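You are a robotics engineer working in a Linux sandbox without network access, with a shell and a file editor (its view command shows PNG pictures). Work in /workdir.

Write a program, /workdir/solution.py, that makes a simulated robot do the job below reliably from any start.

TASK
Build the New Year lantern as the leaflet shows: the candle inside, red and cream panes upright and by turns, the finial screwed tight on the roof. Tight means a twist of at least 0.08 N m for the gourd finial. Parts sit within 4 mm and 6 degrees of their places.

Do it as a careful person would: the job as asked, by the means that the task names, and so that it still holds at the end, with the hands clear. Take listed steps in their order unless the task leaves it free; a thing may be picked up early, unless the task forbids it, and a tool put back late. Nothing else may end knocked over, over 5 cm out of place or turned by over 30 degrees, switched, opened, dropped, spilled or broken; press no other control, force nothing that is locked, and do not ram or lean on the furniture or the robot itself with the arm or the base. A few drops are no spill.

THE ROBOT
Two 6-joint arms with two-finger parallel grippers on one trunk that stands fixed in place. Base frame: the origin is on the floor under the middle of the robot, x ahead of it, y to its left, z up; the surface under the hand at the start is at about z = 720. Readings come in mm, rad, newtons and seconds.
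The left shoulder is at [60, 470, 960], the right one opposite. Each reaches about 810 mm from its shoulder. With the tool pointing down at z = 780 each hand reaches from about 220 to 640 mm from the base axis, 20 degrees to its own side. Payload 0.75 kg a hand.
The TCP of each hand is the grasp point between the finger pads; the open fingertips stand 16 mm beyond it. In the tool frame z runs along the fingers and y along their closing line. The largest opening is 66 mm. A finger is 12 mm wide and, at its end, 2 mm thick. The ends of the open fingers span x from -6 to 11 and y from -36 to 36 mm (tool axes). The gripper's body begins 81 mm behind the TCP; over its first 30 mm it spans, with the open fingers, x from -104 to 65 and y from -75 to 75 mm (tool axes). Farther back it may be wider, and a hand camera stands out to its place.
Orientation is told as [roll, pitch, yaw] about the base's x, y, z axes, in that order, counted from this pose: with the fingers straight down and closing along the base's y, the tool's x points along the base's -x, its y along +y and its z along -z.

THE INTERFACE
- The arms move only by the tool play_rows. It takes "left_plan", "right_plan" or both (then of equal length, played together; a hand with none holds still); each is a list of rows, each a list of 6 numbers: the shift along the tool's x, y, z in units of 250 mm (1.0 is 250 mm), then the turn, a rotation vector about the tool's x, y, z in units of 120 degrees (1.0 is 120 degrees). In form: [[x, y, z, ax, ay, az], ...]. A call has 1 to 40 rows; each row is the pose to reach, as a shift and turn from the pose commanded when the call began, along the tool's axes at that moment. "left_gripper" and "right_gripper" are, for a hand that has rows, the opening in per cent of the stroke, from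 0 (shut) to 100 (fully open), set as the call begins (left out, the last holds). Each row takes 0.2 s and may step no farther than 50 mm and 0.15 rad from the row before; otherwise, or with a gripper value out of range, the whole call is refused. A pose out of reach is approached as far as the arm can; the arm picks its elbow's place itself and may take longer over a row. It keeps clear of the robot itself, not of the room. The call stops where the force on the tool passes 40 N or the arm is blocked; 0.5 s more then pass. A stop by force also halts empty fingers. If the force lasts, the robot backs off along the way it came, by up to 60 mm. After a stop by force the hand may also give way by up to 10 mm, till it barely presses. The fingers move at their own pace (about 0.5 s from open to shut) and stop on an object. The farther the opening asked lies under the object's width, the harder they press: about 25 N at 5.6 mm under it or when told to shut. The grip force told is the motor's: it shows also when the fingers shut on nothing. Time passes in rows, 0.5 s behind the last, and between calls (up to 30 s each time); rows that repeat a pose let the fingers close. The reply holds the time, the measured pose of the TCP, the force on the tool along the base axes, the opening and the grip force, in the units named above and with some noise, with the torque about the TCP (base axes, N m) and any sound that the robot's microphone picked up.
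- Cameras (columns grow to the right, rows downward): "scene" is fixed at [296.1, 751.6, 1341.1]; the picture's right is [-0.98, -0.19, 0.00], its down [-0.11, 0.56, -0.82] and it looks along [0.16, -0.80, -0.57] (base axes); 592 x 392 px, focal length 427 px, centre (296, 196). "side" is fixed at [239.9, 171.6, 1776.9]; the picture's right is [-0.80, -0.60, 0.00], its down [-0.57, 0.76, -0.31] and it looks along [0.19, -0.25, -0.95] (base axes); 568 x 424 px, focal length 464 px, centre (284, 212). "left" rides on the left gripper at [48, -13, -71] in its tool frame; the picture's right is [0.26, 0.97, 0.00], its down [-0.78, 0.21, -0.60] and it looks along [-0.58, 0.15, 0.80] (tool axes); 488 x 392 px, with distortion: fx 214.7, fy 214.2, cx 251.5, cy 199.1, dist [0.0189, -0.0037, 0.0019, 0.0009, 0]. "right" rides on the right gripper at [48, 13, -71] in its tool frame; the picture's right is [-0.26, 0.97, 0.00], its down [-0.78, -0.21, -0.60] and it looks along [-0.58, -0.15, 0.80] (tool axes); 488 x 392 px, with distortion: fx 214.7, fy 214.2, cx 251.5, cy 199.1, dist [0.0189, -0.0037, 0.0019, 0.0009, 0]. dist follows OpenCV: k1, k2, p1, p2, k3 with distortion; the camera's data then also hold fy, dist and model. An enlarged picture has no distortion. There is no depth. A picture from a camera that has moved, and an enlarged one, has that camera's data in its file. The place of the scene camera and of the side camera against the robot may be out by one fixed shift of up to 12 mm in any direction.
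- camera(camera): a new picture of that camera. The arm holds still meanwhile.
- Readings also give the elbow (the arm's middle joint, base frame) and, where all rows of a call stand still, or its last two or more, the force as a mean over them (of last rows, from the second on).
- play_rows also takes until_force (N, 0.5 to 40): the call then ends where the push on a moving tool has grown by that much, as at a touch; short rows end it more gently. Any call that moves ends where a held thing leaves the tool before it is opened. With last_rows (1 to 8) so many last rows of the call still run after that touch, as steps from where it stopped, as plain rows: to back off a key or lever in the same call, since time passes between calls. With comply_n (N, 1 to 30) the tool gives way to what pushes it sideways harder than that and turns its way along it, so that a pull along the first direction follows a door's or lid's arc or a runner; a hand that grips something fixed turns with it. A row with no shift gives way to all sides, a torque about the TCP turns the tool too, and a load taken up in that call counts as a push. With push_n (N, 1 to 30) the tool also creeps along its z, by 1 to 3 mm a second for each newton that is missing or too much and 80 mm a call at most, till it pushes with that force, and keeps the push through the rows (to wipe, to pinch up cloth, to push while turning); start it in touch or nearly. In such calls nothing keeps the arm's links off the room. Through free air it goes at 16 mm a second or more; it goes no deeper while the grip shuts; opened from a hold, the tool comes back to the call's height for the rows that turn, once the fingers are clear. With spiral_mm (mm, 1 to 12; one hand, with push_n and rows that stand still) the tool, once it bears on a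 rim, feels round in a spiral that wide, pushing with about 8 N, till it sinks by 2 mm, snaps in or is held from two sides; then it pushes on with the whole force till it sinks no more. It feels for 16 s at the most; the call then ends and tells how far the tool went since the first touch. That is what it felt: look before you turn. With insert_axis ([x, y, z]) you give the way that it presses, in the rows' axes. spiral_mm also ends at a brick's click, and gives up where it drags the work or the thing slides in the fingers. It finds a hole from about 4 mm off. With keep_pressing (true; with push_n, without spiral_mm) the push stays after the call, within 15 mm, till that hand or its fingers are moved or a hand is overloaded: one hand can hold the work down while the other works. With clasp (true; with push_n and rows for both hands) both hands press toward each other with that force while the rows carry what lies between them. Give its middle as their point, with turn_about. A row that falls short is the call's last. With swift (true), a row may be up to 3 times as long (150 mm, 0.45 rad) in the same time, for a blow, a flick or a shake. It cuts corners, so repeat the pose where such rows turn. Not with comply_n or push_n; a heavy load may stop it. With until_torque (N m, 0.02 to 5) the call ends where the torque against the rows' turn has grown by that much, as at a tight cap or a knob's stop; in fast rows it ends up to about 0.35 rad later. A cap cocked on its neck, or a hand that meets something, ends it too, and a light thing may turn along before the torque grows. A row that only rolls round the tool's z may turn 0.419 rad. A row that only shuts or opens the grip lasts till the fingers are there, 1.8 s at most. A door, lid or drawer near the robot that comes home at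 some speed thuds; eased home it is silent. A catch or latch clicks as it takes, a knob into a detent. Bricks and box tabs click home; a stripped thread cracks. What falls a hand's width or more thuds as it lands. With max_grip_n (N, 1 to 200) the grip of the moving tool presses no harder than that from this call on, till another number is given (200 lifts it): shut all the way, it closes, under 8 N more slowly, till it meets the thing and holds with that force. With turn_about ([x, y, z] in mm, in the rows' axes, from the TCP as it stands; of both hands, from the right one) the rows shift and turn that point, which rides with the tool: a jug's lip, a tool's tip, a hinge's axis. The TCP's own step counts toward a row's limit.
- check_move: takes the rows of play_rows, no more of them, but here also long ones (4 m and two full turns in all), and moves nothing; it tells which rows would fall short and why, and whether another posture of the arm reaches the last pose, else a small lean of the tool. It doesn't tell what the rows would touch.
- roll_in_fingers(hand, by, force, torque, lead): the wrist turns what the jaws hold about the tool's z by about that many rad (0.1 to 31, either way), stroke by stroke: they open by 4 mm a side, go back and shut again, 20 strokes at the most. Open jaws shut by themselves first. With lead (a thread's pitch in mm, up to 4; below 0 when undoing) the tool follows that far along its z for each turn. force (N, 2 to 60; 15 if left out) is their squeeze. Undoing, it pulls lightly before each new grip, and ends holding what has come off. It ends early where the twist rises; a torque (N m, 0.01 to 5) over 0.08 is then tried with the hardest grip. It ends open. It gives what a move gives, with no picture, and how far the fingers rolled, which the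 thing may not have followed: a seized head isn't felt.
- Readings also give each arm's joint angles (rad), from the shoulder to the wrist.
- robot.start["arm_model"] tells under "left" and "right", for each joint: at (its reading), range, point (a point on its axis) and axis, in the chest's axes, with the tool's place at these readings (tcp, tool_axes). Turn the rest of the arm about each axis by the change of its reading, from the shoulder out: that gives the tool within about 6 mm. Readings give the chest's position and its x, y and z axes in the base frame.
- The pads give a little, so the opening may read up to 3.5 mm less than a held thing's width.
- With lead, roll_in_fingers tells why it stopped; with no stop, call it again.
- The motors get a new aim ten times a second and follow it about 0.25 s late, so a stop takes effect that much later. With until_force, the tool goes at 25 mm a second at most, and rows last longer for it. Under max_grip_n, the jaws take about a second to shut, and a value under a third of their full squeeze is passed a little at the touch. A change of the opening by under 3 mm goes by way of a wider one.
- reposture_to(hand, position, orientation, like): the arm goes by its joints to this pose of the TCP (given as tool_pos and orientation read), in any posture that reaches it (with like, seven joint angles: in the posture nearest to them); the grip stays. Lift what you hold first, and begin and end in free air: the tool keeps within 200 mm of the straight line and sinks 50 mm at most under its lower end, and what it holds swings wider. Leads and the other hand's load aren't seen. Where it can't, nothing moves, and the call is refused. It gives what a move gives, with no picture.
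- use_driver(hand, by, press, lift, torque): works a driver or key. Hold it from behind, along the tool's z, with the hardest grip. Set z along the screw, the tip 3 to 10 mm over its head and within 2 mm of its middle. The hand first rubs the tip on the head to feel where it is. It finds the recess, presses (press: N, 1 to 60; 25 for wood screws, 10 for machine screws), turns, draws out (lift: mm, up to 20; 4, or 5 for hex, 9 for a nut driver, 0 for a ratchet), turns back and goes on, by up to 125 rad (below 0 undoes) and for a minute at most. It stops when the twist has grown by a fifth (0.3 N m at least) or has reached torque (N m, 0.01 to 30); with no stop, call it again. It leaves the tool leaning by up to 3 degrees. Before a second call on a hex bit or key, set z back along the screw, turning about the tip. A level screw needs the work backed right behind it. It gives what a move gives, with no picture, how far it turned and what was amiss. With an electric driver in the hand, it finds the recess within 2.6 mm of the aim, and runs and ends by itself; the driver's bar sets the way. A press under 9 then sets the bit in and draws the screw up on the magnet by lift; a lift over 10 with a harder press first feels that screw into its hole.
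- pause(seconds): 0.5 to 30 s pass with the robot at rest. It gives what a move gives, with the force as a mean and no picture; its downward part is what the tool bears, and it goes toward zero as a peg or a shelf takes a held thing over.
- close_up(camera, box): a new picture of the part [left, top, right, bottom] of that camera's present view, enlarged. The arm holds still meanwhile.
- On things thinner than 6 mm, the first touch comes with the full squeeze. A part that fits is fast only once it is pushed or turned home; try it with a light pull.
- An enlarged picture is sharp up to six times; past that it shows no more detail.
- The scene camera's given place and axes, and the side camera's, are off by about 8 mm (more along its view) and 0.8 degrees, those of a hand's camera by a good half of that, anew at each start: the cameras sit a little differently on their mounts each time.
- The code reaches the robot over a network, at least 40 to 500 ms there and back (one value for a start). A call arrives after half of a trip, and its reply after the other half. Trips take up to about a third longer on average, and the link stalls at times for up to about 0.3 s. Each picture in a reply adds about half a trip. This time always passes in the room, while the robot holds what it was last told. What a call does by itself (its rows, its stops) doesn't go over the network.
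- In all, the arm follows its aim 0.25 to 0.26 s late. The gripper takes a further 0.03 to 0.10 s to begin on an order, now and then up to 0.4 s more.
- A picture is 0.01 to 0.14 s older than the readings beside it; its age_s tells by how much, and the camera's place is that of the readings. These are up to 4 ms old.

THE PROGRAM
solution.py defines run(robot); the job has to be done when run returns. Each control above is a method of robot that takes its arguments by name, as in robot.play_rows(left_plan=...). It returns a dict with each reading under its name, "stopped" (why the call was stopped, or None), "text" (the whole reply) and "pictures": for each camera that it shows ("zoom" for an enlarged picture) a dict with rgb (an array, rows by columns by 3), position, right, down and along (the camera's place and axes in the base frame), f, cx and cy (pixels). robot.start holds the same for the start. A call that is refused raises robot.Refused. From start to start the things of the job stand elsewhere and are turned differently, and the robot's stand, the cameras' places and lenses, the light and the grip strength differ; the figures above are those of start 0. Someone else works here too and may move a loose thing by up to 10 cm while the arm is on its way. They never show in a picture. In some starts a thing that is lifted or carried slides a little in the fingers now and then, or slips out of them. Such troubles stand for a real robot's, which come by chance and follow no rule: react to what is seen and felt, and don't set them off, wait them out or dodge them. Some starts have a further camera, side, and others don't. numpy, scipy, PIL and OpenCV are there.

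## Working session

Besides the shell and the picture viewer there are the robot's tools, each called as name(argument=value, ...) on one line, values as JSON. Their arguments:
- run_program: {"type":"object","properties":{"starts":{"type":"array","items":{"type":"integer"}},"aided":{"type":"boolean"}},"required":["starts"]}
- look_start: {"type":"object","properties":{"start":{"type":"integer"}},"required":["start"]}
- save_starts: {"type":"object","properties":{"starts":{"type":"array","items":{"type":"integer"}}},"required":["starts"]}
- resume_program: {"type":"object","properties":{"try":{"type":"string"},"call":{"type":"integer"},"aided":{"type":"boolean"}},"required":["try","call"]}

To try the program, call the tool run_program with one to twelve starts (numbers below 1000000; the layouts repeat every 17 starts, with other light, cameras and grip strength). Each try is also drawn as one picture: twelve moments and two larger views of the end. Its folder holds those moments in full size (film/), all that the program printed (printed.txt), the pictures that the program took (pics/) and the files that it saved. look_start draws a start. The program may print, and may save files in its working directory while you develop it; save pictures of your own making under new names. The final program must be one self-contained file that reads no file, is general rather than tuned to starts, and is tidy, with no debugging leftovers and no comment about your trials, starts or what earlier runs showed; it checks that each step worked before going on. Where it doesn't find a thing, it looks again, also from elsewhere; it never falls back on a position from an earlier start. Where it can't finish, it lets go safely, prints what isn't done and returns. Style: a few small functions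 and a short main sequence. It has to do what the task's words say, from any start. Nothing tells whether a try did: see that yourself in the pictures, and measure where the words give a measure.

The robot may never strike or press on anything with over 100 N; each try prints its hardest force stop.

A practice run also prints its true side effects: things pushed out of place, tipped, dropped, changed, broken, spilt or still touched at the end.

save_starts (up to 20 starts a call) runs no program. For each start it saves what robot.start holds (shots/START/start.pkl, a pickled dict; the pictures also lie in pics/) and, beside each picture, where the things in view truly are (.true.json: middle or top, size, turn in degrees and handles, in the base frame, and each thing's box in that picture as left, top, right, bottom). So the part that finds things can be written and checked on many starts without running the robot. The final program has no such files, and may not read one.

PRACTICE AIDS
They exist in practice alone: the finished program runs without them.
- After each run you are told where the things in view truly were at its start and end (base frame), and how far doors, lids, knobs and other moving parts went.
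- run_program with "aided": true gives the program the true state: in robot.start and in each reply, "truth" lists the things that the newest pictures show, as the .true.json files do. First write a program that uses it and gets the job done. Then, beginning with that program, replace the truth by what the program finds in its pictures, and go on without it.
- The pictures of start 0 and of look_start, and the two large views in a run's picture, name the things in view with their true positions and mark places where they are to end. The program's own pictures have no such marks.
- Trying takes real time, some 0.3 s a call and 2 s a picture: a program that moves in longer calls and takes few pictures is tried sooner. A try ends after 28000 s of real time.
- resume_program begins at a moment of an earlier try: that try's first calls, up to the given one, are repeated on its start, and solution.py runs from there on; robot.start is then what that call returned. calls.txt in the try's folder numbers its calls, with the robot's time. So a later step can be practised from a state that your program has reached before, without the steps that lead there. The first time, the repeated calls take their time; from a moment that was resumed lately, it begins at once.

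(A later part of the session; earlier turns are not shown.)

```bash
cd /workdir; cat src/e_arm.py src/g_moves.py
```

```text
# ---------------------------------------------------------------- the arms

UPPER, FORE, HAND = 305.9, 300.0, 200.0
DOWN = turned(np.pi, Y)


def forward(q):
    """The tool's pose in the shoulder's axes, and each joint's axis and a point on it."""
    R, point, axes, points = np.eye(3), np.zeros(3), [], []
    for angle, axis, link in zip(q, (Z, Y, Y, Z, Y, Z), (0, UPPER, FORE, 0, HAND, 0)):
        axes.append(R @ axis)
        points.append(point)
        R = R @ spin(angle * axis)
        point = point + link * R[:, 2]
    return pose(point, R), np.array(axes), np.array(points)


def inverse(T):
    """The joint angles, elbow up, for a tool pose in the shoulder's axes."""
    wrist = T[:3, 3] - HAND * T[:3, 2]
    bend = np.arccos(np.clip((wrist @ wrist - UPPER ** 2 - FORE ** 2) / (2 * UPPER * FORE), -1, 1))
    rise = np.arctan2(length(wrist[:2]), wrist[2]) - np.arctan2(FORE * np.sin(bend), UPPER + FORE * np.cos(bend))
    M = (spin(heading(wrist) * Z) @ spin((rise + bend) * Y)).T @ T[:3, :3]
    way = 1 if M[0, 2] >= 0 else -1
    return np.array([heading(wrist), rise, bend, np.arctan2(way * M[1, 2], way * M[0, 2]),
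                     way * np.arccos(np.clip(M[2, 2], -1, 1)), np.arctan2(way * M[2, 1], -way * M[2, 0])])


def strain(q):
    """0 for an easy posture, growing toward the limits of the joints, infinite beyond them."""
    if not (0.25 < q[2] < 2.6 and abs(q[3]) < 1.3 and 0.15 < q[4] < 2.08 and abs(q[5]) < 2.7):
        return np.inf
    return 4 * max(0.85 - q[2], 0) + 10 * max(0.5 - q[2], 0) + 2 * max(0.5 - q[4], 0) + 0.2 * abs(q[3]) + 0.2 * abs(q[5])


def eased(n):
    t = np.arange(1, n + 1) / n
    return t * t * (3 - 2 * t)


class Links:
    """The arm from shoulder to tool, with the errors of its joints: offsets, and sag under its weight."""

    def __init__(self, known, stand):
        self.stand, self.slot = stand, known.enrol(self, 12)
        self.errors, self.read = np.zeros(12), np.zeros(6)
        known.P[self.slot, self.slot] = np.diag(np.repeat([0.03, 0.008], 6) ** 2)

    def absorb(self, step):
        self.errors += step

    @staticmethod
    def load(q):
        T, axes, points = forward(q)
        return -np.cross(axes, apply(T, -130 * Z) - points)[:, 2] / [400, 400, 300, 70, 70, 70]

    def true(self, read):
        return read + self.errors[:6] + self.errors[6:] * self.load(read)

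    def reading(self, q):
        return q - self.errors[:6] - self.errors[6:] * self.load(q - self.errors[:6])

    def locate(self):
        (S, J), (T, axes, points) = self.stand.locate(), forward(self.true(self.read))
        joints = np.vstack([(np.cross(axes, T[:3, 3] - points) @ T[:3, :3]).T, (axes @ T[:3, :3]).T])
        J = adjoint(inv(T)) @ J
        J[:, self.slot] = np.c_[joints, joints * self.load(self.read)]
        return S @ T, J

    @property
    def pose(self):
        return self.stand.pose @ forward(self.true(self.read))[0]


class Arm:
    """Brings the true tool to a pose, leading each soft joint by what its friction holds it back."""
    SLOP = doubt(0.45, 0.12)
    HEAVY = np.array([0, 1, 1, 0, 0, 0])
    SAG, PLAY = np.array([[0, 20.2, 7.2, 3.3, 3.3, 0], [2.3, 16.5, 6.5, 2.6, 3.5, 2.5]]) / 1e3

    def __init__(self, robot, known, side):
        self.robot, self.known, self.side, self.held = robot, known, side, None
        self.sign = 1 if side == 'left' else -1
        self.shoulder = pose(robot.start['chest position'] + np.array(robot.start['arm_model'][side]['point'][1]))
        self.links = Links(known, Frame(known, None, self.shoulder, doubt(1.0, 0.2)))
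        self.hand = Frame(known, self.links, pose(), self.SLOP)
        self.take(robot.start)
        self.mount = inv(self.told) @ View(robot.start['pictures'][side], side).told
        self.camera = Frame(known, self.hand, self.mount, doubt(4.0, 0.5))
        self.sag, self.play, self.command = self.SAG, self.PLAY, self.told

    def take(self, reply):
        self.reply, self.width = reply, reply[self.side + '_grip_width']
        turn = Rotation.from_euler('xyz', reply[self.side + '_orientation']).as_matrix()
        self.note(pose(reply[self.side + '_tool_pos'], turn) @ DOWN)

    def note(self, told):
        """Takes in the tool's pose as read; the slop wanders the more, the farther the tool has gone."""
        before, self.told = self.links.pose, told
        self.links.read = inverse(inv(self.shoulder) @ told)
        gone = between(before, self.links.pose)
        keep = np.exp(-(length(gone[:3]) + 200 * length(gone[3:])) / 250)
        self.hand.T = nudge(keep * between(pose(), self.hand.T))
        self.known.P[self.hand.slot] *= keep
        self.known.P[:, self.hand.slot] *= keep
        self.hand.blur(self.SLOP * np.sqrt(1 - keep ** 2))

    @property
    def pose(self):
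        return self.hand.pose

    def joints(self, T):
        return inverse(inv(self.links.stand.T) @ T @ inv(self.hand.T))

    def tool(self, q):
        return self.links.stand.T @ forward(q)[0] @ self.hand.T

    def radial(self, point, tilt=0.0, turn=0.0):
        """The tool at a point, its fingers leaning away from the shoulder by tilt."""
        return pose(point) @ turned(heading(point - self.shoulder[:3, 3]) + turn) @ turned(np.pi - tilt, Y)

    def shape(self, opening=None, case=True):
        return gripper_shape(round(self.width if opening is None else opening), -self.sign * case)

    def anchor(self):
        """Makes the commanded pose known again, which rows count from."""
        self.command = self.shoulder @ forward(self.links.read - self.sag * Links.load(self.links.read))[0]
        angles = Rotation.from_matrix((self.command @ inv(DOWN))[:3, :3]).as_euler('xyz')
        self.take(self.robot.reposture_to(hand=self.side, position=self.command[:3, 3].tolist(), orientation=angles.tolist(),
                                          like=list(self.reply[self.side + '_joint angles'])))

    def send(self, commands, opening=None, **options):
        """Plays commanded poses as rows; tells why the robot stopped, if it did."""
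        steps, last = [], self.command
        for T in commands:
            gone = between(last, T)
            n = 1 + int(max(length(gone[:3]) / 46, length(gone[3:]) / 0.14))
            steps += [last @ nudge(gone * (i + 1) / n) for i in range(n)]
            last = T
        if opening is not None:
            options[self.side + '_gripper'] = float(np.clip(opening / 0.66, 0, 100))
        while steps:
            rows = [between(self.command, T) for T in steps[:40]]
            rows = rows[:next((i for i, row in enumerate(rows) if length(row[3:]) > 2.8), 40)]
            plan = (np.array(rows) / np.repeat([250, 120 * DEG], 3)).tolist()
            before = self.width
            self.take(self.robot.play_rows(**{self.side + '_plan': plan}, **options))
            stopped = self.reply['stopped']
            self.command, steps = self.told if stopped else steps[len(rows) - 1], steps[len(rows):]
            if self.held and (self.width < min(before, self.held.kind.width) * 0.6 - 1 or 'left the tool' in (stopped or '')):
                raise Slipped('the %s slipped out' % self.held.kind.name)
            if stopped:
                return stopped

    def follow(self, path, opening=None, free=True, **options):
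        """Goes through these true joint angles, one a row. In free air it learns the joints' lag.

        A joint is led while it moves and let go at the end, or it would creep on.
        """
        last, way, commands = self.links.read, np.zeros(6), []
        for q in path:
            q, load = self.links.reading(q), Links.load(q)
            moving = np.abs(q - last) > 5e-4
            way, last = np.where(moving, np.sign(q - last), way), np.where(moving, q, last)
            rest = q - self.sag * load
            commands.append(rest + way * self.play * np.where(self.HEAVY, load, 1))
        commands += [commands[-1], rest]
        stopped = self.send([self.shoulder @ forward(q)[0] for q in commands], opening, **options)
        if free and not stopped:
            miss = 0.1 * np.clip(self.links.read - q, -0.005, 0.005) * abs(way) * self.HEAVY
            self.sag = np.clip(self.sag + miss, 0.7 * self.SAG, 1.3 * self.SAG)
            self.play = np.clip(self.play - way * miss, 0.7 * self.PLAY, 1.3 * self.PLAY)
        return stopped

    def line(self, A, B, step=25.0):
        gone = between(A, B)
        n = 2 + int(1.5 * max(length(gone[:3]), 300 * length(gone[3:])) / step)
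        return [self.joints(A @ nudge(gone * t)) for t in eased(n)]

    def arc(self, A, B, step=40.0):
        a, b = self.joints(A), self.joints(B)
        n = 2 + int(1.5 * np.abs((b - a) * [550, 550, 400, 250, 300, 300]).max() / step)
        return [a + (b - a) * t for t in eased(n)]

    def glide(self, T, step=10.0, **options):
        return self.follow(self.line(self.pose, T, step), **options)

    def roll(self, angle, step=0.4, **options):
        """Turns the wrist alone."""
        turns = np.linspace(0, angle, 2 + int(abs(angle) / step))[1:]
        plan = np.outer(turns / (120 * DEG), [0, 0, 0, 0, 0, 1]).tolist()
        self.take(self.robot.play_rows(**{self.side + '_plan': plan}, **options))
        self.command = self.command @ turned(angle)
        if self.reply['stopped']:
            self.anchor()

    def twist(self, steps):
        """Rolls on in small steps; gives the mean torque read after them."""
        readings = []
        for _ in range(steps):
            self.roll(0.04)
            readings.append(self.reply[self.side + '_wrist_torque'][2])
        return np.mean(readings)

    def grip(self, opening, **options):
        return self.send([self.command] * 3, opening, **options)

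    def picture(self, box=(0, 0, 488, 392)):
        view = View(self.robot.close_up(camera=self.side, box=[int(v) for v in box])['pictures']['zoom'], self.camera)
        self.note(view.told @ inv(self.mount))
        return view


# ---------------------------------------------------------------- getting about

LIMB = solid_shape(lathe([(40, -20), (40, FORE)], 8))
TRUNK = solid_shape(block([40, 165], [-420, 420], [TABLE, 835]))


class Cell(Scene):
    """Moves the arms so that they keep clear of the things and of each other."""

    def bodies(self, arm, T, opening=None):
        q = arm.joints(T)
        forearm = arm.links.stand.T @ pose(forward(q)[2][2], spin(q[0] * Z) @ spin((q[1] + q[2]) * Y))
        return [(arm.shape(opening), T), (LIMB, forearm)]

    def clearance(self, arm, T, opening=None, ignore=None, loaded=False):
        other = self.other(arm)
        own = self.bodies(arm, T, opening) + ([(arm.held.shape, T @ arm.held.T)] if loaded and arm.held else [])
        rest = [(t.shape, t.pose, 0) for t in self.things if t.found and t is not arm.held and t is not ignore]
        rest += [(shape, P, 15) for shape, P in self.bodies(other, other.pose) + [(TRUNK, pose())]]
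        gap = min(shape.gap(obstacle, inv(S) @ P) - margin for shape, S in own for obstacle, P, margin in rest)
        if loaded:
            gap = min([gap] + [apply(S, shape.cloud)[:, 2].min() - TABLE - 20 for shape, S in own])
        return gap

    def choose(self, arm, poses, rise=0.0, opening=None, ignore=None, room=15.0, extra=None):
        """The cost and index of the easiest of these tool poses that keeps clear, also when raised."""
        costs = [max(strain(arm.joints(T)), strain(arm.joints(raised(T, rise)))) for T in poses]
        costs, best = np.array(costs) + (0 if extra is None else extra), (np.inf, None)
        for i in np.argsort(costs):
            if costs[i] >= best[0]:
                break
            gap = self.clearance(arm, poses[i], opening, ignore)
            cost = costs[i] + 1.5 * max(1 - gap / room, 0)
            if gap > room / 8 and cost < best[0]:
                best = cost, i
        return best

    def home(self, arm):
        return arm.radial(np.array([300, 380 * arm.sign, 1030.0]), 25 * DEG)

    def routes(self, arm, A, B):
        top, home = max(A[2, 3], B[2, 3]), self.home(arm)
        yield arm.arc(A, B)
        for via in [], [home]:
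            for rise in 0, 35, 70, 110, 160:
                vias = [raised(A, top + rise - A[2, 3])] + via + [raised(B, top + rise - B[2, 3])]
                for k in 0, -1:
                    while strain(arm.joints(vias[k])) > 2.0 and vias[k][2, 3] > (A, B)[k][2, 3] + 10:
                        vias[k] = raised(vias[k], -10)
                legs = [arm.arc(a, b) for a, b in zip(vias, vias[1:])]
                yield arm.line(A, vias[0]) + sum(legs, []) + arm.line(vias[-1], B)

    def route(self, arm, B, opening):
        """The first route to B that has room, or the roomiest."""
        A, best = arm.pose, (-np.inf, None)
        wide = max(arm.width, opening or 0)
        wanted = min(14, *(self.clearance(arm, T, wide, loaded=True) - 3 for T in (A, B)))
        for path in self.routes(arm, A, B):
            gap, last = np.inf, A
            for T in (arm.tool(q) for q in path):
                gone = between(last, T)
                if gap > best[0] and length(gone[:3]) + 150 * length(gone[3:]) > 15:
                    gap, last = min(gap, self.clearance(arm, T, wide, loaded=True)), T
            best = max(best, (gap, path), key=lambda route: route[0])
            if gap >= wanted:
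                break
        if best[0] < min(wanted, 2):
            raise Trouble('no free way for the %s arm' % arm.side)
        return best[1]

    def travel(self, arm, B, opening=None):
        """Goes to B through free air; after a stop it rises a little and sets out anew."""
        for _ in range(3):
            stopped = arm.follow(self.route(arm, B, opening), opening)
            if arm.held:
                self.loosen(arm, 2)
            if not stopped:
                return
            arm.anchor()
            arm.glide(raised(arm.pose, 25))
        raise Trouble('the %s arm was stopped on its way' % arm.side)

    def loosen(self, arm, amount):
        """Allows for a held thing having slid in the fingers."""
        arm.held.blur(amount * doubt([1.0, 0.12, 1.0], [0.25, 1.5, 0.4]), pose(PAD))

    def vantage(self, arm, point, distance, tilt=30, turn=0):
        """The tool's pose that shows a point just beyond the fingertips; angles in degrees."""
        T = arm.radial(point, tilt * DEG, turn * DEG)
        return T @ pose(-apply(arm.camera.T, distance * unit(np.array([0, -0.45, 1]))))

    def view(self, arm, point, distance, tilt=30, turn=0, room=30.0):
        """Goes to look at a point, as nearly as it can from this distance and direction."""
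        ways = [(d, t, a) for d in (0, 30, 60, 100) for t in (0, -12, 12, 24) for a in (0, -20, 20, -40, 40)]
        poses = [self.vantage(arm, point, distance + d, tilt + t, turn + a) for d, t, a in ways]
        _, i = self.choose(arm, poses, 0, 66, room=room, extra=np.abs(ways) @ [0.006, 0.015, 0.01])
        if i is None:
            raise Trouble('no place to look from')
        self.travel(arm, poses[i], None if arm.held else 66)
```

```bash
cd /workdir; cat src/h_job.py
```

```text
# ---------------------------------------------------------------- taking and setting down

LOOKOUTS = {'base': [(450, 0, 740), (330, 0, 740)],
            'candle': [(590, 300, 730), (540, 200, 730), (620, 400, 730)],
            'post': [(450, 290, 790), (450, 210, 790), (450, 390, 790)],
            'red pane': [(470, -315, 780), (470, -240, 780), (470, -400, 780)],
            'roof': [(600, -340, 750), (620, -220, 750)],
            'finial': [(660, 220, 730), (660, 100, 730), (680, 340, 730)]}
LOOKOUTS.update({'crown': LOOKOUTS['candle'], 'cream pane': LOOKOUTS['red pane']})


class Hands(Cell):
    """Takes things and sets them in, steering by what the cameras see."""

    def find(self, arm, kinds, points=()):
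        """Looks round, from one direction after another, till no thing of these kinds is missing."""
        for tilt, turn in (25, 0), (25, 30), (25, -30), (8, 0):
            for point in [*points, *LOOKOUTS[kinds[0].name]]:
                if not self.missing(*kinds):
                    return
                self.view(arm, np.array(point, float), 340, tilt, turn)
                self.search(arm, kinds)
        if self.missing(*kinds):
            raise Trouble('the %s was not found' % self.missing(*kinds)[0].kind.name)

    def find_again(self, arm, thing):
        """Looks for a thing that is not where it was expected."""
        thing.found = False
        self.find(arm, [thing.kind], [(*thing.pose[:2, 3], TABLE + 30)])

    def persist(self, attempt, arm, thing, *details):
        """Makes an attempt with a thing till it works, finding the thing again whenever it slips out."""
        for _ in range(5):
            try:
                if attempt(arm, thing, *details):
                    return
            except Slipped:
                self.recover(arm, thing)
        raise Trouble('the %s could not be put in its place' % thing.kind.name)

    def recover(self, arm, thing):
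        """Finds a thing that has slipped out of the fingers."""
        arm.held, thing.found = None, False
        thing.hang(None)
        arm.anchor()
        self.find_again(arm, thing)

    def settle(self, arm, host, target, near, tries=4, free=True):
        """Brings the hand, or what it holds, near a pose in the host's axes, going by the readings."""
        moving = arm.held or arm.hand
        for attempt in range(tries):
            if within(host.pose @ target, moving.pose, near * (1 + attempt / 8)):
                break
            if arm.glide(host.pose @ target @ inv(moving.pose) @ arm.pose, free=free):
                arm.anchor()
                break

    def steer(self, arm, host, target, watch, near):
        """Settles and looks by turns, till a look confirms the pose."""
        for attempt in range(5):
            self.settle(arm, host, target, near * (1 + attempt / 8 if attempt else 3))
            if not watch():
                return False
            if within(host.pose @ target, (arm.held or arm.hand).pose, near * (1.2 + attempt / 6)):
                return True
        return False

    def plan_grasp(self, arm, thing, goals, rise, grasps):
        """The easiest grasp, in the thing's axes, that also lets it be set down at one of the goals."""
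        best, opening = (np.inf, None), thing.kind.opening
        for G in grasps:
            ways = [S @ G for S in thing.alike()]
            cost, i = self.choose(arm, [thing.pose @ way for way in ways], 50, opening, thing)
            if cost < best[0]:
                cost += self.choose(arm, [goal @ way for goal in goals for way in ways], rise, opening, thing)[0]
                best = min(best, (cost, ways[i]), key=lambda plan: plan[0])
        if best[0] == np.inf:
            raise Trouble('the %s is out of reach' % thing.kind.name)
        return best

    def take(self, arm, thing, goals, rise, lift=45.0, grasps=None):
        kind = thing.kind
        for _ in range(5):
            G = self.plan_grasp(arm, thing, goals, rise, grasps or kind.grasps)[1]
            self.travel(arm, thing.pose @ raised(G, clear_of(thing, G)), kind.opening)
            thing.blur(doubt([1, 1, 0.2], [kind.askew / 2] * 2 + [1.0 * (kind.turns < ROUND)]))
            if not self.look(arm, thing):
                self.find_again(arm, thing)
                continue
            if self.steer(arm, thing, G, lambda: self.look(arm, thing), doubt([1.5, 1.0, 1.5], 1.5)):
                arm.grip(0)
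                if abs(arm.width + 1 - kind.width) < 3 and self.lift(arm, thing, G, lift):
                    return
            self.let_go(arm, thing)
        raise Trouble('the %s could not be taken' % kind.name)

    def lift(self, arm, thing, G, height):
        """Lifts the thing between the shut fingers and sees how it lies in them."""
        thing.put(arm.hand, inv(G), doubt(0.15, 0.2))
        arm.held, thing.rack = thing, None
        self.loosen(arm, 1.5)
        arm.glide(raised(arm.pose, height))
        return self.see_held(arm)

    def see_held(self, arm):
        """Whether a look finds the held thing, also if it has slid far."""
        if self.look(arm, arm.held):
            return True
        self.loosen(arm, 6)
        return bool(self.look(arm, arm.held))

    def let_go(self, arm, thing):
        if arm.held:
            arm.held = None
            thing.hang(None)
        arm.grip(thing.kind.opening)
        arm.glide(raised(arm.pose, clear_of(thing, inv(thing.pose) @ arm.pose)))

    def shift(self, arm, thing, goals):
        """Stands a thing on the table, at the easiest of these places."""
        self.take(arm, thing, goals, 40)
        goals = [goal @ S for goal in goals for S in thing.alike()]
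        _, i = self.choose(arm, [goal @ inv(thing.T) for goal in goals], 40, thing.kind.opening)
        if i is None:
            raise Trouble('there is no place for the %s' % thing.kind.name)
        self.travel(arm, raised(goals[i], 40) @ inv(thing.T))
        self.see_held(arm)
        arm.glide(raised(goals[i], 6) @ inv(thing.T))
        arm.glide(raised(goals[i], -1.5) @ inv(thing.T), 4, free=False)
        self.let_go(arm, thing)
        thing.expect(goals[i], 3, 0)
        return True

    def watch(self, arm, host):
        """Finds the held thing and its host with both cameras, casting about more widely if need be."""
        for _ in range(3):
            seen = self.look(arm, arm.held, host) + self.look(self.other(arm), arm.held, host, wide=True)
            if arm.held not in seen:
                self.loosen(arm, 5)
            elif host not in seen:
                self.base.blur(doubt([6, 6, 0], [0, 0, 3]))
            else:
                return True
        raise Trouble('the %s is not where it should be' % (host if arm.held in seen else arm.held).kind.name)

    def bring(self, arm, host, seat):
        """Carries the held thing to just over its seat; gives the seat, turned as suits the arm."""
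        thing, (depth, _, rise) = arm.held, WAY_IN[arm.held.kind.name]
        seats = [seat @ S for S in thing.alike()]
        _, i = self.choose(arm, [host.pose @ S @ inv(thing.T) for S in seats], rise, thing.kind.opening)
        if i is None:
            raise Trouble('the place for the %s is out of reach' % thing.kind.name)
        self.travel(arm, host.pose @ raised(seats[i], rise) @ inv(thing.T))
        self.watch(arm, host)
        if rise > depth + 15:
            self.settle(arm, host, raised(seats[i], rise - 3), doubt([2.0, 2.0, 5], 1.5))
            arm.glide(host.pose @ raised(seats[i], depth + 10) @ inv(thing.T))
        return seats[i]

    def set_in(self, arm, host, seat):
        """Lowers the held thing into its seat."""
        depth, slack, _ = WAY_IN[arm.held.kind.name]
        for _ in range(4):
            self.steer(arm, host, raised(seat, depth + 4), lambda: self.watch(arm, host), doubt([slack / 2] * 2 + [2.5], 1.0))
            if self.lower(arm, host, seat, depth):
                return self.settle(arm, host, raised(seat, 1), doubt([1.2, 1.2, 4], 1.5), 2, free=False)
            arm.glide(host.pose @ raised(seat, depth + 12) @ inv(arm.held.T))
            self.loosen(arm, 2)
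            host.blur(doubt([0.5, 0.5, 0], [0, 0, 0.3]))
            self.watch(arm, host)
        raise Trouble('the %s does not go in' % arm.held.kind.name)

    def lower(self, arm, host, seat, depth):
        """Goes down in stages for as long as the held thing follows; tells whether it got home."""
        for height in [depth - 7] * (depth > 10) + [0]:
            if arm.glide(host.pose @ raised(seat, height) @ inv(arm.held.T), 4, free=False):
                arm.anchor()
            if between(host.pose @ seat, arm.held.pose)[2] > height + 3.5:
                return False
        return True

    def leave(self, arm, thing, host, seat):
        """Lets go of a thing in its seat; tells whether it is seen to sit well there."""
        arm.held = None
        thing.put(host, seat, doubt([0.7, 0.7, 1.0], [1.5, 1.5, 0.7]))
        self.let_go(arm, thing)
        self.base.blur(doubt([0.3, 0.3, 0], [0, 0, 0.2]))
        seen = self.look(arm, thing, host) + self.look(self.other(arm), thing, host, wide=True)
        return thing in seen and sits(thing, seat)


def within(A, B, near):
    return (np.abs(between(A, B)) < near).all()


def sits(thing, seat):
    """Whether a thing's foot and middle are near their places, and it stands upright."""
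    points = [0 * Z, thing.shape.ball[0][2] * Z]
    return np.linalg.norm(apply(thing.T, points) - apply(seat, points), axis=1).max() < 3.2 and lean(thing.T) < 4.5 * DEG


def clear_of(thing, G):
    """How far to rise from grasp G till the fingertips are well over the thing."""
    return thing.shape.cloud[:, 2].max() + 25 - apply(G, PAD)[2]


# ---------------------------------------------------------------- the steps

SITE = np.array([275.0, -60, TABLE])   # where both arms reach all round the lantern
STROKE = 2.7                           # how far the wrist may roll either way
HOME = 69.8                            # the finial's height in the roof's axes when it is screwed down
TIGHT = 0.12                           # N m, beyond the wrist's own friction


class Job(Hands):
    def __init__(self, robot):
        super().__init__(robot)
        self.base, self.candle, self.crown, self.roof, self.finial = self.all(BASE, CANDLE, CROWN, ROOF, FINIAL)

    def get_ready(self):
        """Calibrates each hand on its fingers and on the base, and finds the parts."""
        for arm in self.arms:
            arm.anchor()
            self.look_at_fingers(arm)
        for arm in self.right, self.left:
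            self.travel(arm, self.home(arm))
        trays = {self.right: [[RED, CREAM], [ROOF]], self.left: [[POST], [CANDLE, CROWN]]}
        for arm in self.right, self.left:
            self.travel(arm, arm.radial(np.array([300, 160 * arm.sign, 1000.0]), 22 * DEG))
            self.look(arm, self.base) if self.base.found else self.search(arm, [BASE])
            self.find(arm, [BASE])
            for distance, tilt, turn in (330, 45, -25), (300, 20, 30):
                self.view(arm, self.base.pose[:3, 3], distance, tilt, turn)
                self.look(arm, self.base)
            for kinds in trays[arm]:
                self.find(arm, kinds)
            self.travel(arm, self.home(arm))

    def draw_base_near(self):
        for _ in range(3):
            if length(self.base.pose[:2, 3] - SITE[:2]) < 15:
                return
            arm, goals = self.right, [pose(SITE, self.base.pose[:3, :3]) @ turned(a * DEG) for a in range(-30, 31, 10)]
            self.take(arm, self.base, goals[3:4], 30, lift=3)
            goal = min(goals, key=lambda goal: strain(arm.joints(goal @ inv(self.base.T))))
            arm.glide(raised(goal, 3) @ inv(self.base.T), 16)
            arm.glide(goal @ inv(self.base.T))
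            self.let_go(arm, self.base)
            self.base.expect(goal, 4, 3)
            self.view(arm, SITE, 280)
            if not self.look(arm, self.base):
                self.find_again(arm, self.base)
        raise Trouble('the base could not be drawn near')

    def observe(self, arm, height):
        self.view(arm, self.base.pose[:3, 3] + height * Z, 360, 48)

    def fit_in(self, arm, thing, host, seat):
        self.take(arm, thing, [host.pose @ seat], WAY_IN[thing.kind.name].rise)
        place = self.bring(arm, host, seat)
        self.set_in(arm, host, place)
        return self.leave(arm, thing, host, place)

    def fill(self, arm, kind, seats):
        """Fits the parts of a kind into the base: the seats far from the arm first, and the parts near the base."""
        for seat in sorted(seats, key=lambda seat: -length((self.base.pose @ seat)[:2, 3] - arm.shoulder[:2, 3])):
            if not any(t.parent is self.base and length((t.T - seat)[:2, 3]) < 10 for t in self.all(kind)):
                part = min((t for t in self.all(kind) if t.parent is None), key=lambda t: 2 * t.pose[0, 3] + abs(t.pose[1, 3]))
                self.persist(self.fit_in, arm, part, self.base, seat)

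    def put_candle(self):
        self.observe(self.right, 40)
        self.persist(self.fit_in, self.left, self.candle, self.base, pose(20.2 * Z))

    def put_posts(self):
        self.fill(self.left, POST, [turned(k * SIXTH) @ pose((SOCKET, 0, 21)) for k in range(6)])

    def put_panes(self):
        self.observe(self.left, 70)
        slots = [turned((k + 0.5) * SIXTH) @ pose((SLOT, 0, 20)) for k in range(6)]
        self.fill(self.right, RED, slots[::2])
        self.fill(self.right, CREAM, slots[1::2])

    def put_crown(self):
        self.observe(self.right, 130)
        self.persist(self.fit_in, self.left, self.crown, self.base, pose(148 * Z))

    def put_roof(self):
        self.observe(self.left, 150)
        self.persist(self.fit_in, self.right, self.roof, self.crown, pose(9 * Z))

    def fetch_finial(self):
        """Brings the finial to where the right hand can take it from straight above."""
        self.travel(self.right, self.home(self.right))
        self.find(self.left, [FINIAL])
        spots = [pose((x, y, TABLE)) for x, y in ((440, -60), (455, -85), (425, -110))]
        self.persist(self.shift, self.left, self.finial, spots)

    def start_finial(self, arm, finial):
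        """Sets the finial on the stud and gives it its first turn."""
        seat = pose(77 * Z)
        self.take(arm, finial, [self.roof.pose @ seat], 20, grasps=FROM_ABOVE)
        seat = self.bring(arm, self.roof, seat)
        self.steer(arm, self.roof, raised(seat, 7), lambda: self.watch(arm, self.roof), doubt([0.6, 0.6, 2], 0.7))
        arm.glide(self.roof.pose @ raised(seat, -3) @ inv(finial.T), 3, free=False)
        arm.held = None
        finial.put(self.roof, raised(seat, -1), doubt([0.5, 0.5, 1.5], 1.0))
        arm.roll(STROKE - arm.links.read[5], until_torque=0.1)
        return self.finial_height(arm) < seat[2, 3]

    def finial_height(self, arm):
        """Opens the fingers and sees how high the finial sits on the roof."""
        arm.grip(36)
        for amount in 1, 3, 8:
            self.finial.blur(doubt([0.2, 0.2, 1], [0.3, 0.3, 0]))
            self.roof.blur(doubt([0.3, 0.3, 0.1], [0.1, 0.1, 1.5]))
            self.base.blur(amount * doubt([0.7, 0.7, 0], [0, 0, 1.5]))
            seen = self.look(self.other(arm), self.finial, self.roof, self.crown, wide=True) + self.look(arm, self.finial, self.roof)
            if self.finial in seen and self.roof in seen:
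                return self.finial.T[2, 3]
        arm.glide(raised(arm.pose, 50))
        raise Slipped('the finial is not on the roof')

    def wind_back(self, arm):
        """Turns the open hand back for a new stroke and centres it on the finial."""
        arm.roll(-STROKE - arm.links.read[5])
        turn = turned(heading((inv(self.roof.pose) @ arm.pose)[:3, 1]) - np.pi / 2)
        self.settle(arm, self.roof, raised(turn @ FROM_ABOVE[0], self.finial.T[2, 3]), doubt([0.8, 0.8, 2], 0.7))

    def screw_down(self, arm):
        """Turns the finial stroke by stroke till it is home, and on till the twist shows that it is tight."""
        for _ in range(16):
            low = self.finial.T[2, 3] < HOME + 1.4
            self.wind_back(arm)
            idle = arm.twist(5 if low else 1)
            arm.grip(0)
            arm.roll(STROKE - arm.links.read[5], 0.15 if low else 0.4, until_torque=0.06)
            tight = low and any(arm.twist(3) - idle > TIGHT for _ in range(16) if arm.links.read[5] < STROKE - 0.1)
            if self.finial_height(arm) < HOME + 0.7 and tight:
                return True
        return False

    def put_finial(self):
        self.observe(self.left, 200)
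        self.persist(self.start_finial, self.right, self.finial)
        tight = self.screw_down(self.right)
        self.let_go(self.right, self.finial)
        if not tight:
            raise Trouble('the finial does not get tight')

    def withdraw(self):
        for arm in self.arms:
            self.travel(arm, self.home(arm))
```

```bash
cd /workdir; cat src/c_vision.py src/d_world.py
```

```text
# ---------------------------------------------------------------- fitting models to pictures

class View:
    """An undistorted picture with the pose that its camera reports."""

    def __init__(self, picture, camera):
        self.camera, self.f = camera, picture['f']
        self.centre = np.array([picture['cx'], picture['cy']]) - 0.5
        axes = np.c_[picture['right'], picture['down'], picture['along']]
        self.told = pose(picture['position'], Rotation.from_matrix(axes).as_matrix())
        self.image = cv2.GaussianBlur(picture['rgb'].astype(np.float32), (0, 0), 0.8)
        self.size = np.array(self.image.shape[1::-1])
        self.maps = {}

    def pixel(self, points):
        return self.centre + self.f * points[..., :2] / np.maximum(points[..., 2:], 1)

    def shows(self, points, margin=3):
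        uv = self.pixel(points)
        return (points[..., 2] > 15) & (uv > margin).all(-1) & (uv < self.size - 1 - margin).all(-1)

    def sample(self, uv):
        uv = uv.astype(np.float32)
        return cv2.remap(self.image, uv[..., 0], uv[..., 1], cv2.INTER_LINEAR, borderMode=cv2.BORDER_REPLICATE)

    def tint(self, name, points):
        """From 0 to 1, how well the picture has the colour red, gold or pale at these points."""
        if name not in self.maps:
            r, g, b = np.log(self.image + 14).transpose(2, 0, 1)
            red, gold = r - g - 0.5 * (g - b), g - b - 0.5 * (r - g)
            self.maps['red'], self.maps['gold'] = np.clip((red - 0.1) / 0.2, 0, 1), np.clip((gold - 0.45) / 0.25, 0, 1)
            self.maps['pale'] = (1 - self.maps['red']) * (1 - self.maps['gold']) * (g > np.median(g) - 0.5)
        i, j = np.moveaxis(np.clip(np.round(self.pixel(points)), 0, self.size - 1).astype(int), -1, 0)
        return self.maps[name][j, i] * self.shows(points)

    def edge_maps(self, cell):
        """How clearly an edge faces each of 16 ways (and of 8, sign aside), at 1/cell size."""
        if cell not in self.maps:
            small = np.log(cv2.resize(self.image, None, fx=1 / cell, fy=1 / cell, interpolation=cv2.INTER_AREA) + 14)
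            gx, gy = cv2.Sobel(small, -1, 1, 0) / 8, cv2.Sobel(small, -1, 0, 1) / 8
            total, maps = (gx * gx + gy * gy).mean(2) + 0.03 ** 2, []
            for a in np.arange(16) * np.pi / 8:
                g = gx * np.float32(np.cos(a)) + gy * np.float32(np.sin(a))
                maps.append(cv2.GaussianBlur(((g * g).mean(2) / total) ** 2 * (g.mean(2) > 0), (0, 0), 0.8))
            maps = np.array(maps)
            maps[:, [0, -1]] = maps[:, :, [0, -1]] = 0
            self.maps[cell] = np.concatenate([maps, maps[:8] + maps[8:]])
        return self.maps[cell]


class Outline:
    """The edge points of a shape that a view shows, with the shape at pose T in the camera's axes."""

    def __init__(self, view, shape, T, blockers=(), every=1):
        rows, eye = shape.rows[::every], inv(T)[:3, 3]
        sight = unit(eye - rows[:, :3])
        f1, f2 = (sight * rows[:, 6:9]).sum(1), (sight * rows[:, 9:12]).sum(1)
        rim = f1 * f2 < 0
        ok = (rim | (rows[:, 12] > 0) & (np.minimum(f1, f2) > 0.05)) & view.shows(apply(T, rows[:, :3]))
        ok[ok] = ~shape.hides(rows[ok, :3], eye, -0.2)
        for other, T_other, grow in blockers:
            ok[ok] = ~other.hides(apply(inv(T_other) @ T, rows[ok, :3]), inv(T_other)[:3, 3], grow)
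        rows, rim = rows[ok], rim[ok]
        self.local, self.points = rows[:, :3], apply(T, rows[:, :3])
        self.uv = view.pixel(self.points)
        along = view.pixel(self.points + 0.1 * rows[:, 3:6] @ T[:3, :3].T) - self.uv
        outward = view.pixel(self.points + 0.05 * (rows[:, 6:9] + rows[:, 9:12]) @ T[:3, :3].T) - self.uv
        self.normal = unit(np.c_[along[:, 1], -along[:, 0]])
        self.normal[rim & ((outward * self.normal).sum(1) > 0)] *= -1
        self.sign = rows[:, 13] * (rim | (rows[:, 6:9] == rows[:, 9:12]).all(1))
        self.weight = rows[:, 14] * np.linalg.norm(along, axis=1) * self.points[:, 2] / (0.1 * view.f)
        self.amount = float(self.weight.sum() * shape.step * every)

    def moved(self, steps):
        return self.local + steps[:, None, :3] + np.cross(steps[:, None, 3:], self.local)


def edges_near(view, line, reach):
    """For each outline point, the offsets of the picture's edges along its normal, and their clearness."""
    steps = np.arange(-reach - 2, reach + 2.01, 0.5)
    across = line.uv[:, None] + steps[None, :, None] * line.normal[:, None]
    tangent = line.normal[:, None, ::-1] * [-1, 1]
    colour = sum(view.sample(across + k * tangent) for k in (-1.2, 0, 1.2)) / 3
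    slope = (colour[:, 4:] - colour[:, :-4]) / 2
    contrast = (slope / ((colour[:, 4:] + colour[:, :-4]) / 2 + 14))[:, 1:-1]
    size = np.sqrt((slope * slope).mean(2))
    a, b, c = size[:, :-2], size[:, 1:-1], size[:, 2:]
    peak = (b > a) & (b >= c)
    energy = (contrast * contrast).mean(2) * np.where(line.sign[:, None] * contrast.mean(2) < 0, 0.02, 1)
    clear = peak * energy / (energy + 0.035 ** 2) * np.sqrt(b / (size.max(1, keepdims=True) + 1e-6))
    return steps[3:-3] + 0.25 * (a - c) / np.where(peak, a - 2 * b + c, -1), clear


def fit(view, shape, T, prior, spread, blockers=(), reaches=(8, 5, 3, 2, 2)):
    """Draws the outline onto the picture's edges, from pose T, held to prior by the covariance spread.

    Gives the pose, the share of the outline that lies on edges, and the information gained.
    """
    hold = np.linalg.inv(spread)
    for reach in reaches:
        line = Outline(view, shape, T, blockers)
        if line.amount < 20:
            return T, 0.0, np.zeros((6, 6))
        offset, clear = edges_near(view, line, reach)
        pull = np.c_[line.normal * view.f, -(line.normal * (line.uv - view.centre)).sum(1)]
        pull = pull / line.points[:, 2:] @ T[:3, :3]
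        J = np.c_[pull, np.cross(line.local, pull)]
        gone, step = between(prior, T), np.zeros(6)
        for width in reach * np.array([0.7, 0.5, 0.4, 0.33, 0.33]):
            vote = clear * np.exp(-0.5 * ((offset - (J @ step)[:, None]) / width) ** 2)
            total = vote.sum(1)
            trust = line.weight * total / (total + 0.15) / (2 + 2 * width ** 2)
            info = (J.T * trust) @ J
            step = np.linalg.solve(info + hold, (J.T * trust) @ ((vote * offset).sum(1) / (total + 1e-9)) - hold @ gone)
        T = T @ nudge(step)
    hit = (clear * np.exp(-0.5 * ((offset - (J @ step)[:, None]) / 1.2) ** 2)).max(1)
    return T, float(hit @ line.weight / line.weight.sum()), info


def sweep(view, line, T, steps, cell):
    """The share of the outline that lies on edges, at pose T moved by each of these steps."""
    maps = view.edge_maps(cell)
    way = np.round(np.arctan2(line.normal[:, 1], line.normal[:, 0]) * 8 / np.pi).astype(int)
    way = np.where(line.sign == 0, 16 + way % 8, (way + 8 * (line.sign < 0)) % 16)
    uv = (view.pixel(apply(T, line.moved(steps))) + 0.5) / cell
    uv = np.clip(uv, 0, np.array(maps.shape[:0:-1]) - 1).astype(int)
    return maps[way, uv[..., 1], uv[..., 0]] @ line.weight / line.weight.sum()


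SCATTER = np.random.default_rng(0).normal(size=(2000, 6)) * np.linspace(0, 1, 2000)[:, None] ** 0.25 * 1.5


def track(view, shape, T, spread, blockers):
    """Fits a shape that is expected at pose T; the greater the doubt, the wider it first looks round."""
    line = Outline(view, shape, T, blockers, 1 + len(shape.rows) // 400)
    if line.amount < 20:
        return T, 0.0, np.zeros((6, 6))
    steps = SCATTER @ np.linalg.cholesky(spread).T
    stray = ((view.pixel(apply(T, line.moved(steps[::20]))) - line.uv) * line.normal).sum(2).std(0).max()
    best = fit(view, shape, T, T, spread, blockers)
    if best[1] < (0.5 if stray < 2 else 0.72):
        cell = int(np.clip(stray / 5, 2, 8))
        scores = sweep(view, line, T, steps, cell) * (1 - 0.006 * (SCATTER ** 2).sum(1))
        for step in steps[np.argsort(-scores)[:5]]:
            found = fit(view, shape, T @ nudge(step), T, spread, blockers, (3 * cell + 4, 2 * cell + 3, 6, 4, 3, 2, 2))
            best = found if found[1] > best[1] + 0.01 else best
            if best[1] > 0.75:
                break
    return best


# ---------------------------------------------------------------- what is known, and how well

def doubt(shift, turn):
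    """Standard deviations of a pose, from mm and degrees (one number or three of each)."""
    return np.r_[np.ones(3) * shift, np.ones(3) * turn * DEG]


class Filter:
    """A Kalman filter over the small errors of all frames."""
    SIZE = 162

    def __init__(self):
        self.P, self.frames, self.used = np.zeros((self.SIZE, self.SIZE)), [], 0

    def enrol(self, frame, size):
        self.frames.append(frame)
        self.used += size
        return slice(self.used - size, self.used)

    def relate(self, a, b):
        """Frame b's pose in a's axes, how it depends on the errors, and its covariance."""
        (Ta, Ja), (Tb, Jb) = locate(a), locate(b)
        T = inv(Ta) @ Tb
        J = Jb - adjoint(inv(T)) @ Ja
        return T, J, J @ self.P @ J.T

    def correct(self, a, b, found, info, noise):
        """Takes in that b was fitted at this pose in a's axes."""
        T, J, spread = self.relate(a, b)
        spread, gain = spread + noise, self.P @ J.T
        miss = between(T, found)
        self.absorb(gain @ np.linalg.solve(spread, miss))
        rest = between(self.relate(a, b)[0], found) - noise @ np.linalg.solve(spread, miss)
        self.absorb(gain @ np.linalg.solve(spread, rest))
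        self.P -= gain @ np.linalg.solve(np.eye(6) + info @ spread, info) @ gain.T
        self.P = (self.P + self.P.T) / 2

    def absorb(self, step):
        for frame in self.frames:
            frame.absorb(step[frame.slot])


def locate(frame):
    """A frame's pose in the base frame (None is that frame itself), and how it depends on the errors."""
    return frame.locate() if frame else (pose(), np.zeros((6, Filter.SIZE)))


class Frame:
    """A pose T in the axes of a parent frame (of the robot's base, if it has none)."""

    def __init__(self, known, parent, T, sigmas):
        self.known, self.slot = known, known.enrol(self, 6)
        self.put(parent, T, sigmas)

    def put(self, parent, T, sigmas, pivot=None):
        """Forgets all about the frame and sets it anew."""
        self.parent, self.T = parent, T
        self.known.P[self.slot] = self.known.P[:, self.slot] = 0
        self.blur(sigmas, pivot)

    def blur(self, sigmas, pivot=None):
        """Adds doubt, about the frame itself or a pivot given in the parent's axes."""
        A = adjoint(inv(self.T) @ (self.T if pivot is None else pivot)) * sigmas
        self.known.P[self.slot, self.slot] += A @ A.T

    def hang(self, parent):
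        """Changes the parent and keeps what is known."""
        self.T, J, _ = self.known.relate(parent, self)
        self.parent, P = parent, self.known.P
        P[self.slot] = J @ P
        P[:, self.slot] = P @ J.T

    def absorb(self, step):
        self.T = self.T @ nudge(step)

    def locate(self):
        T, J = locate(self.parent)
        J = adjoint(inv(self.T)) @ J
        J[:, self.slot] += np.eye(6)
        return T @ self.T, J

    @property
    def pose(self):
        return self.parent.pose @ self.T if self.parent else self.T
```

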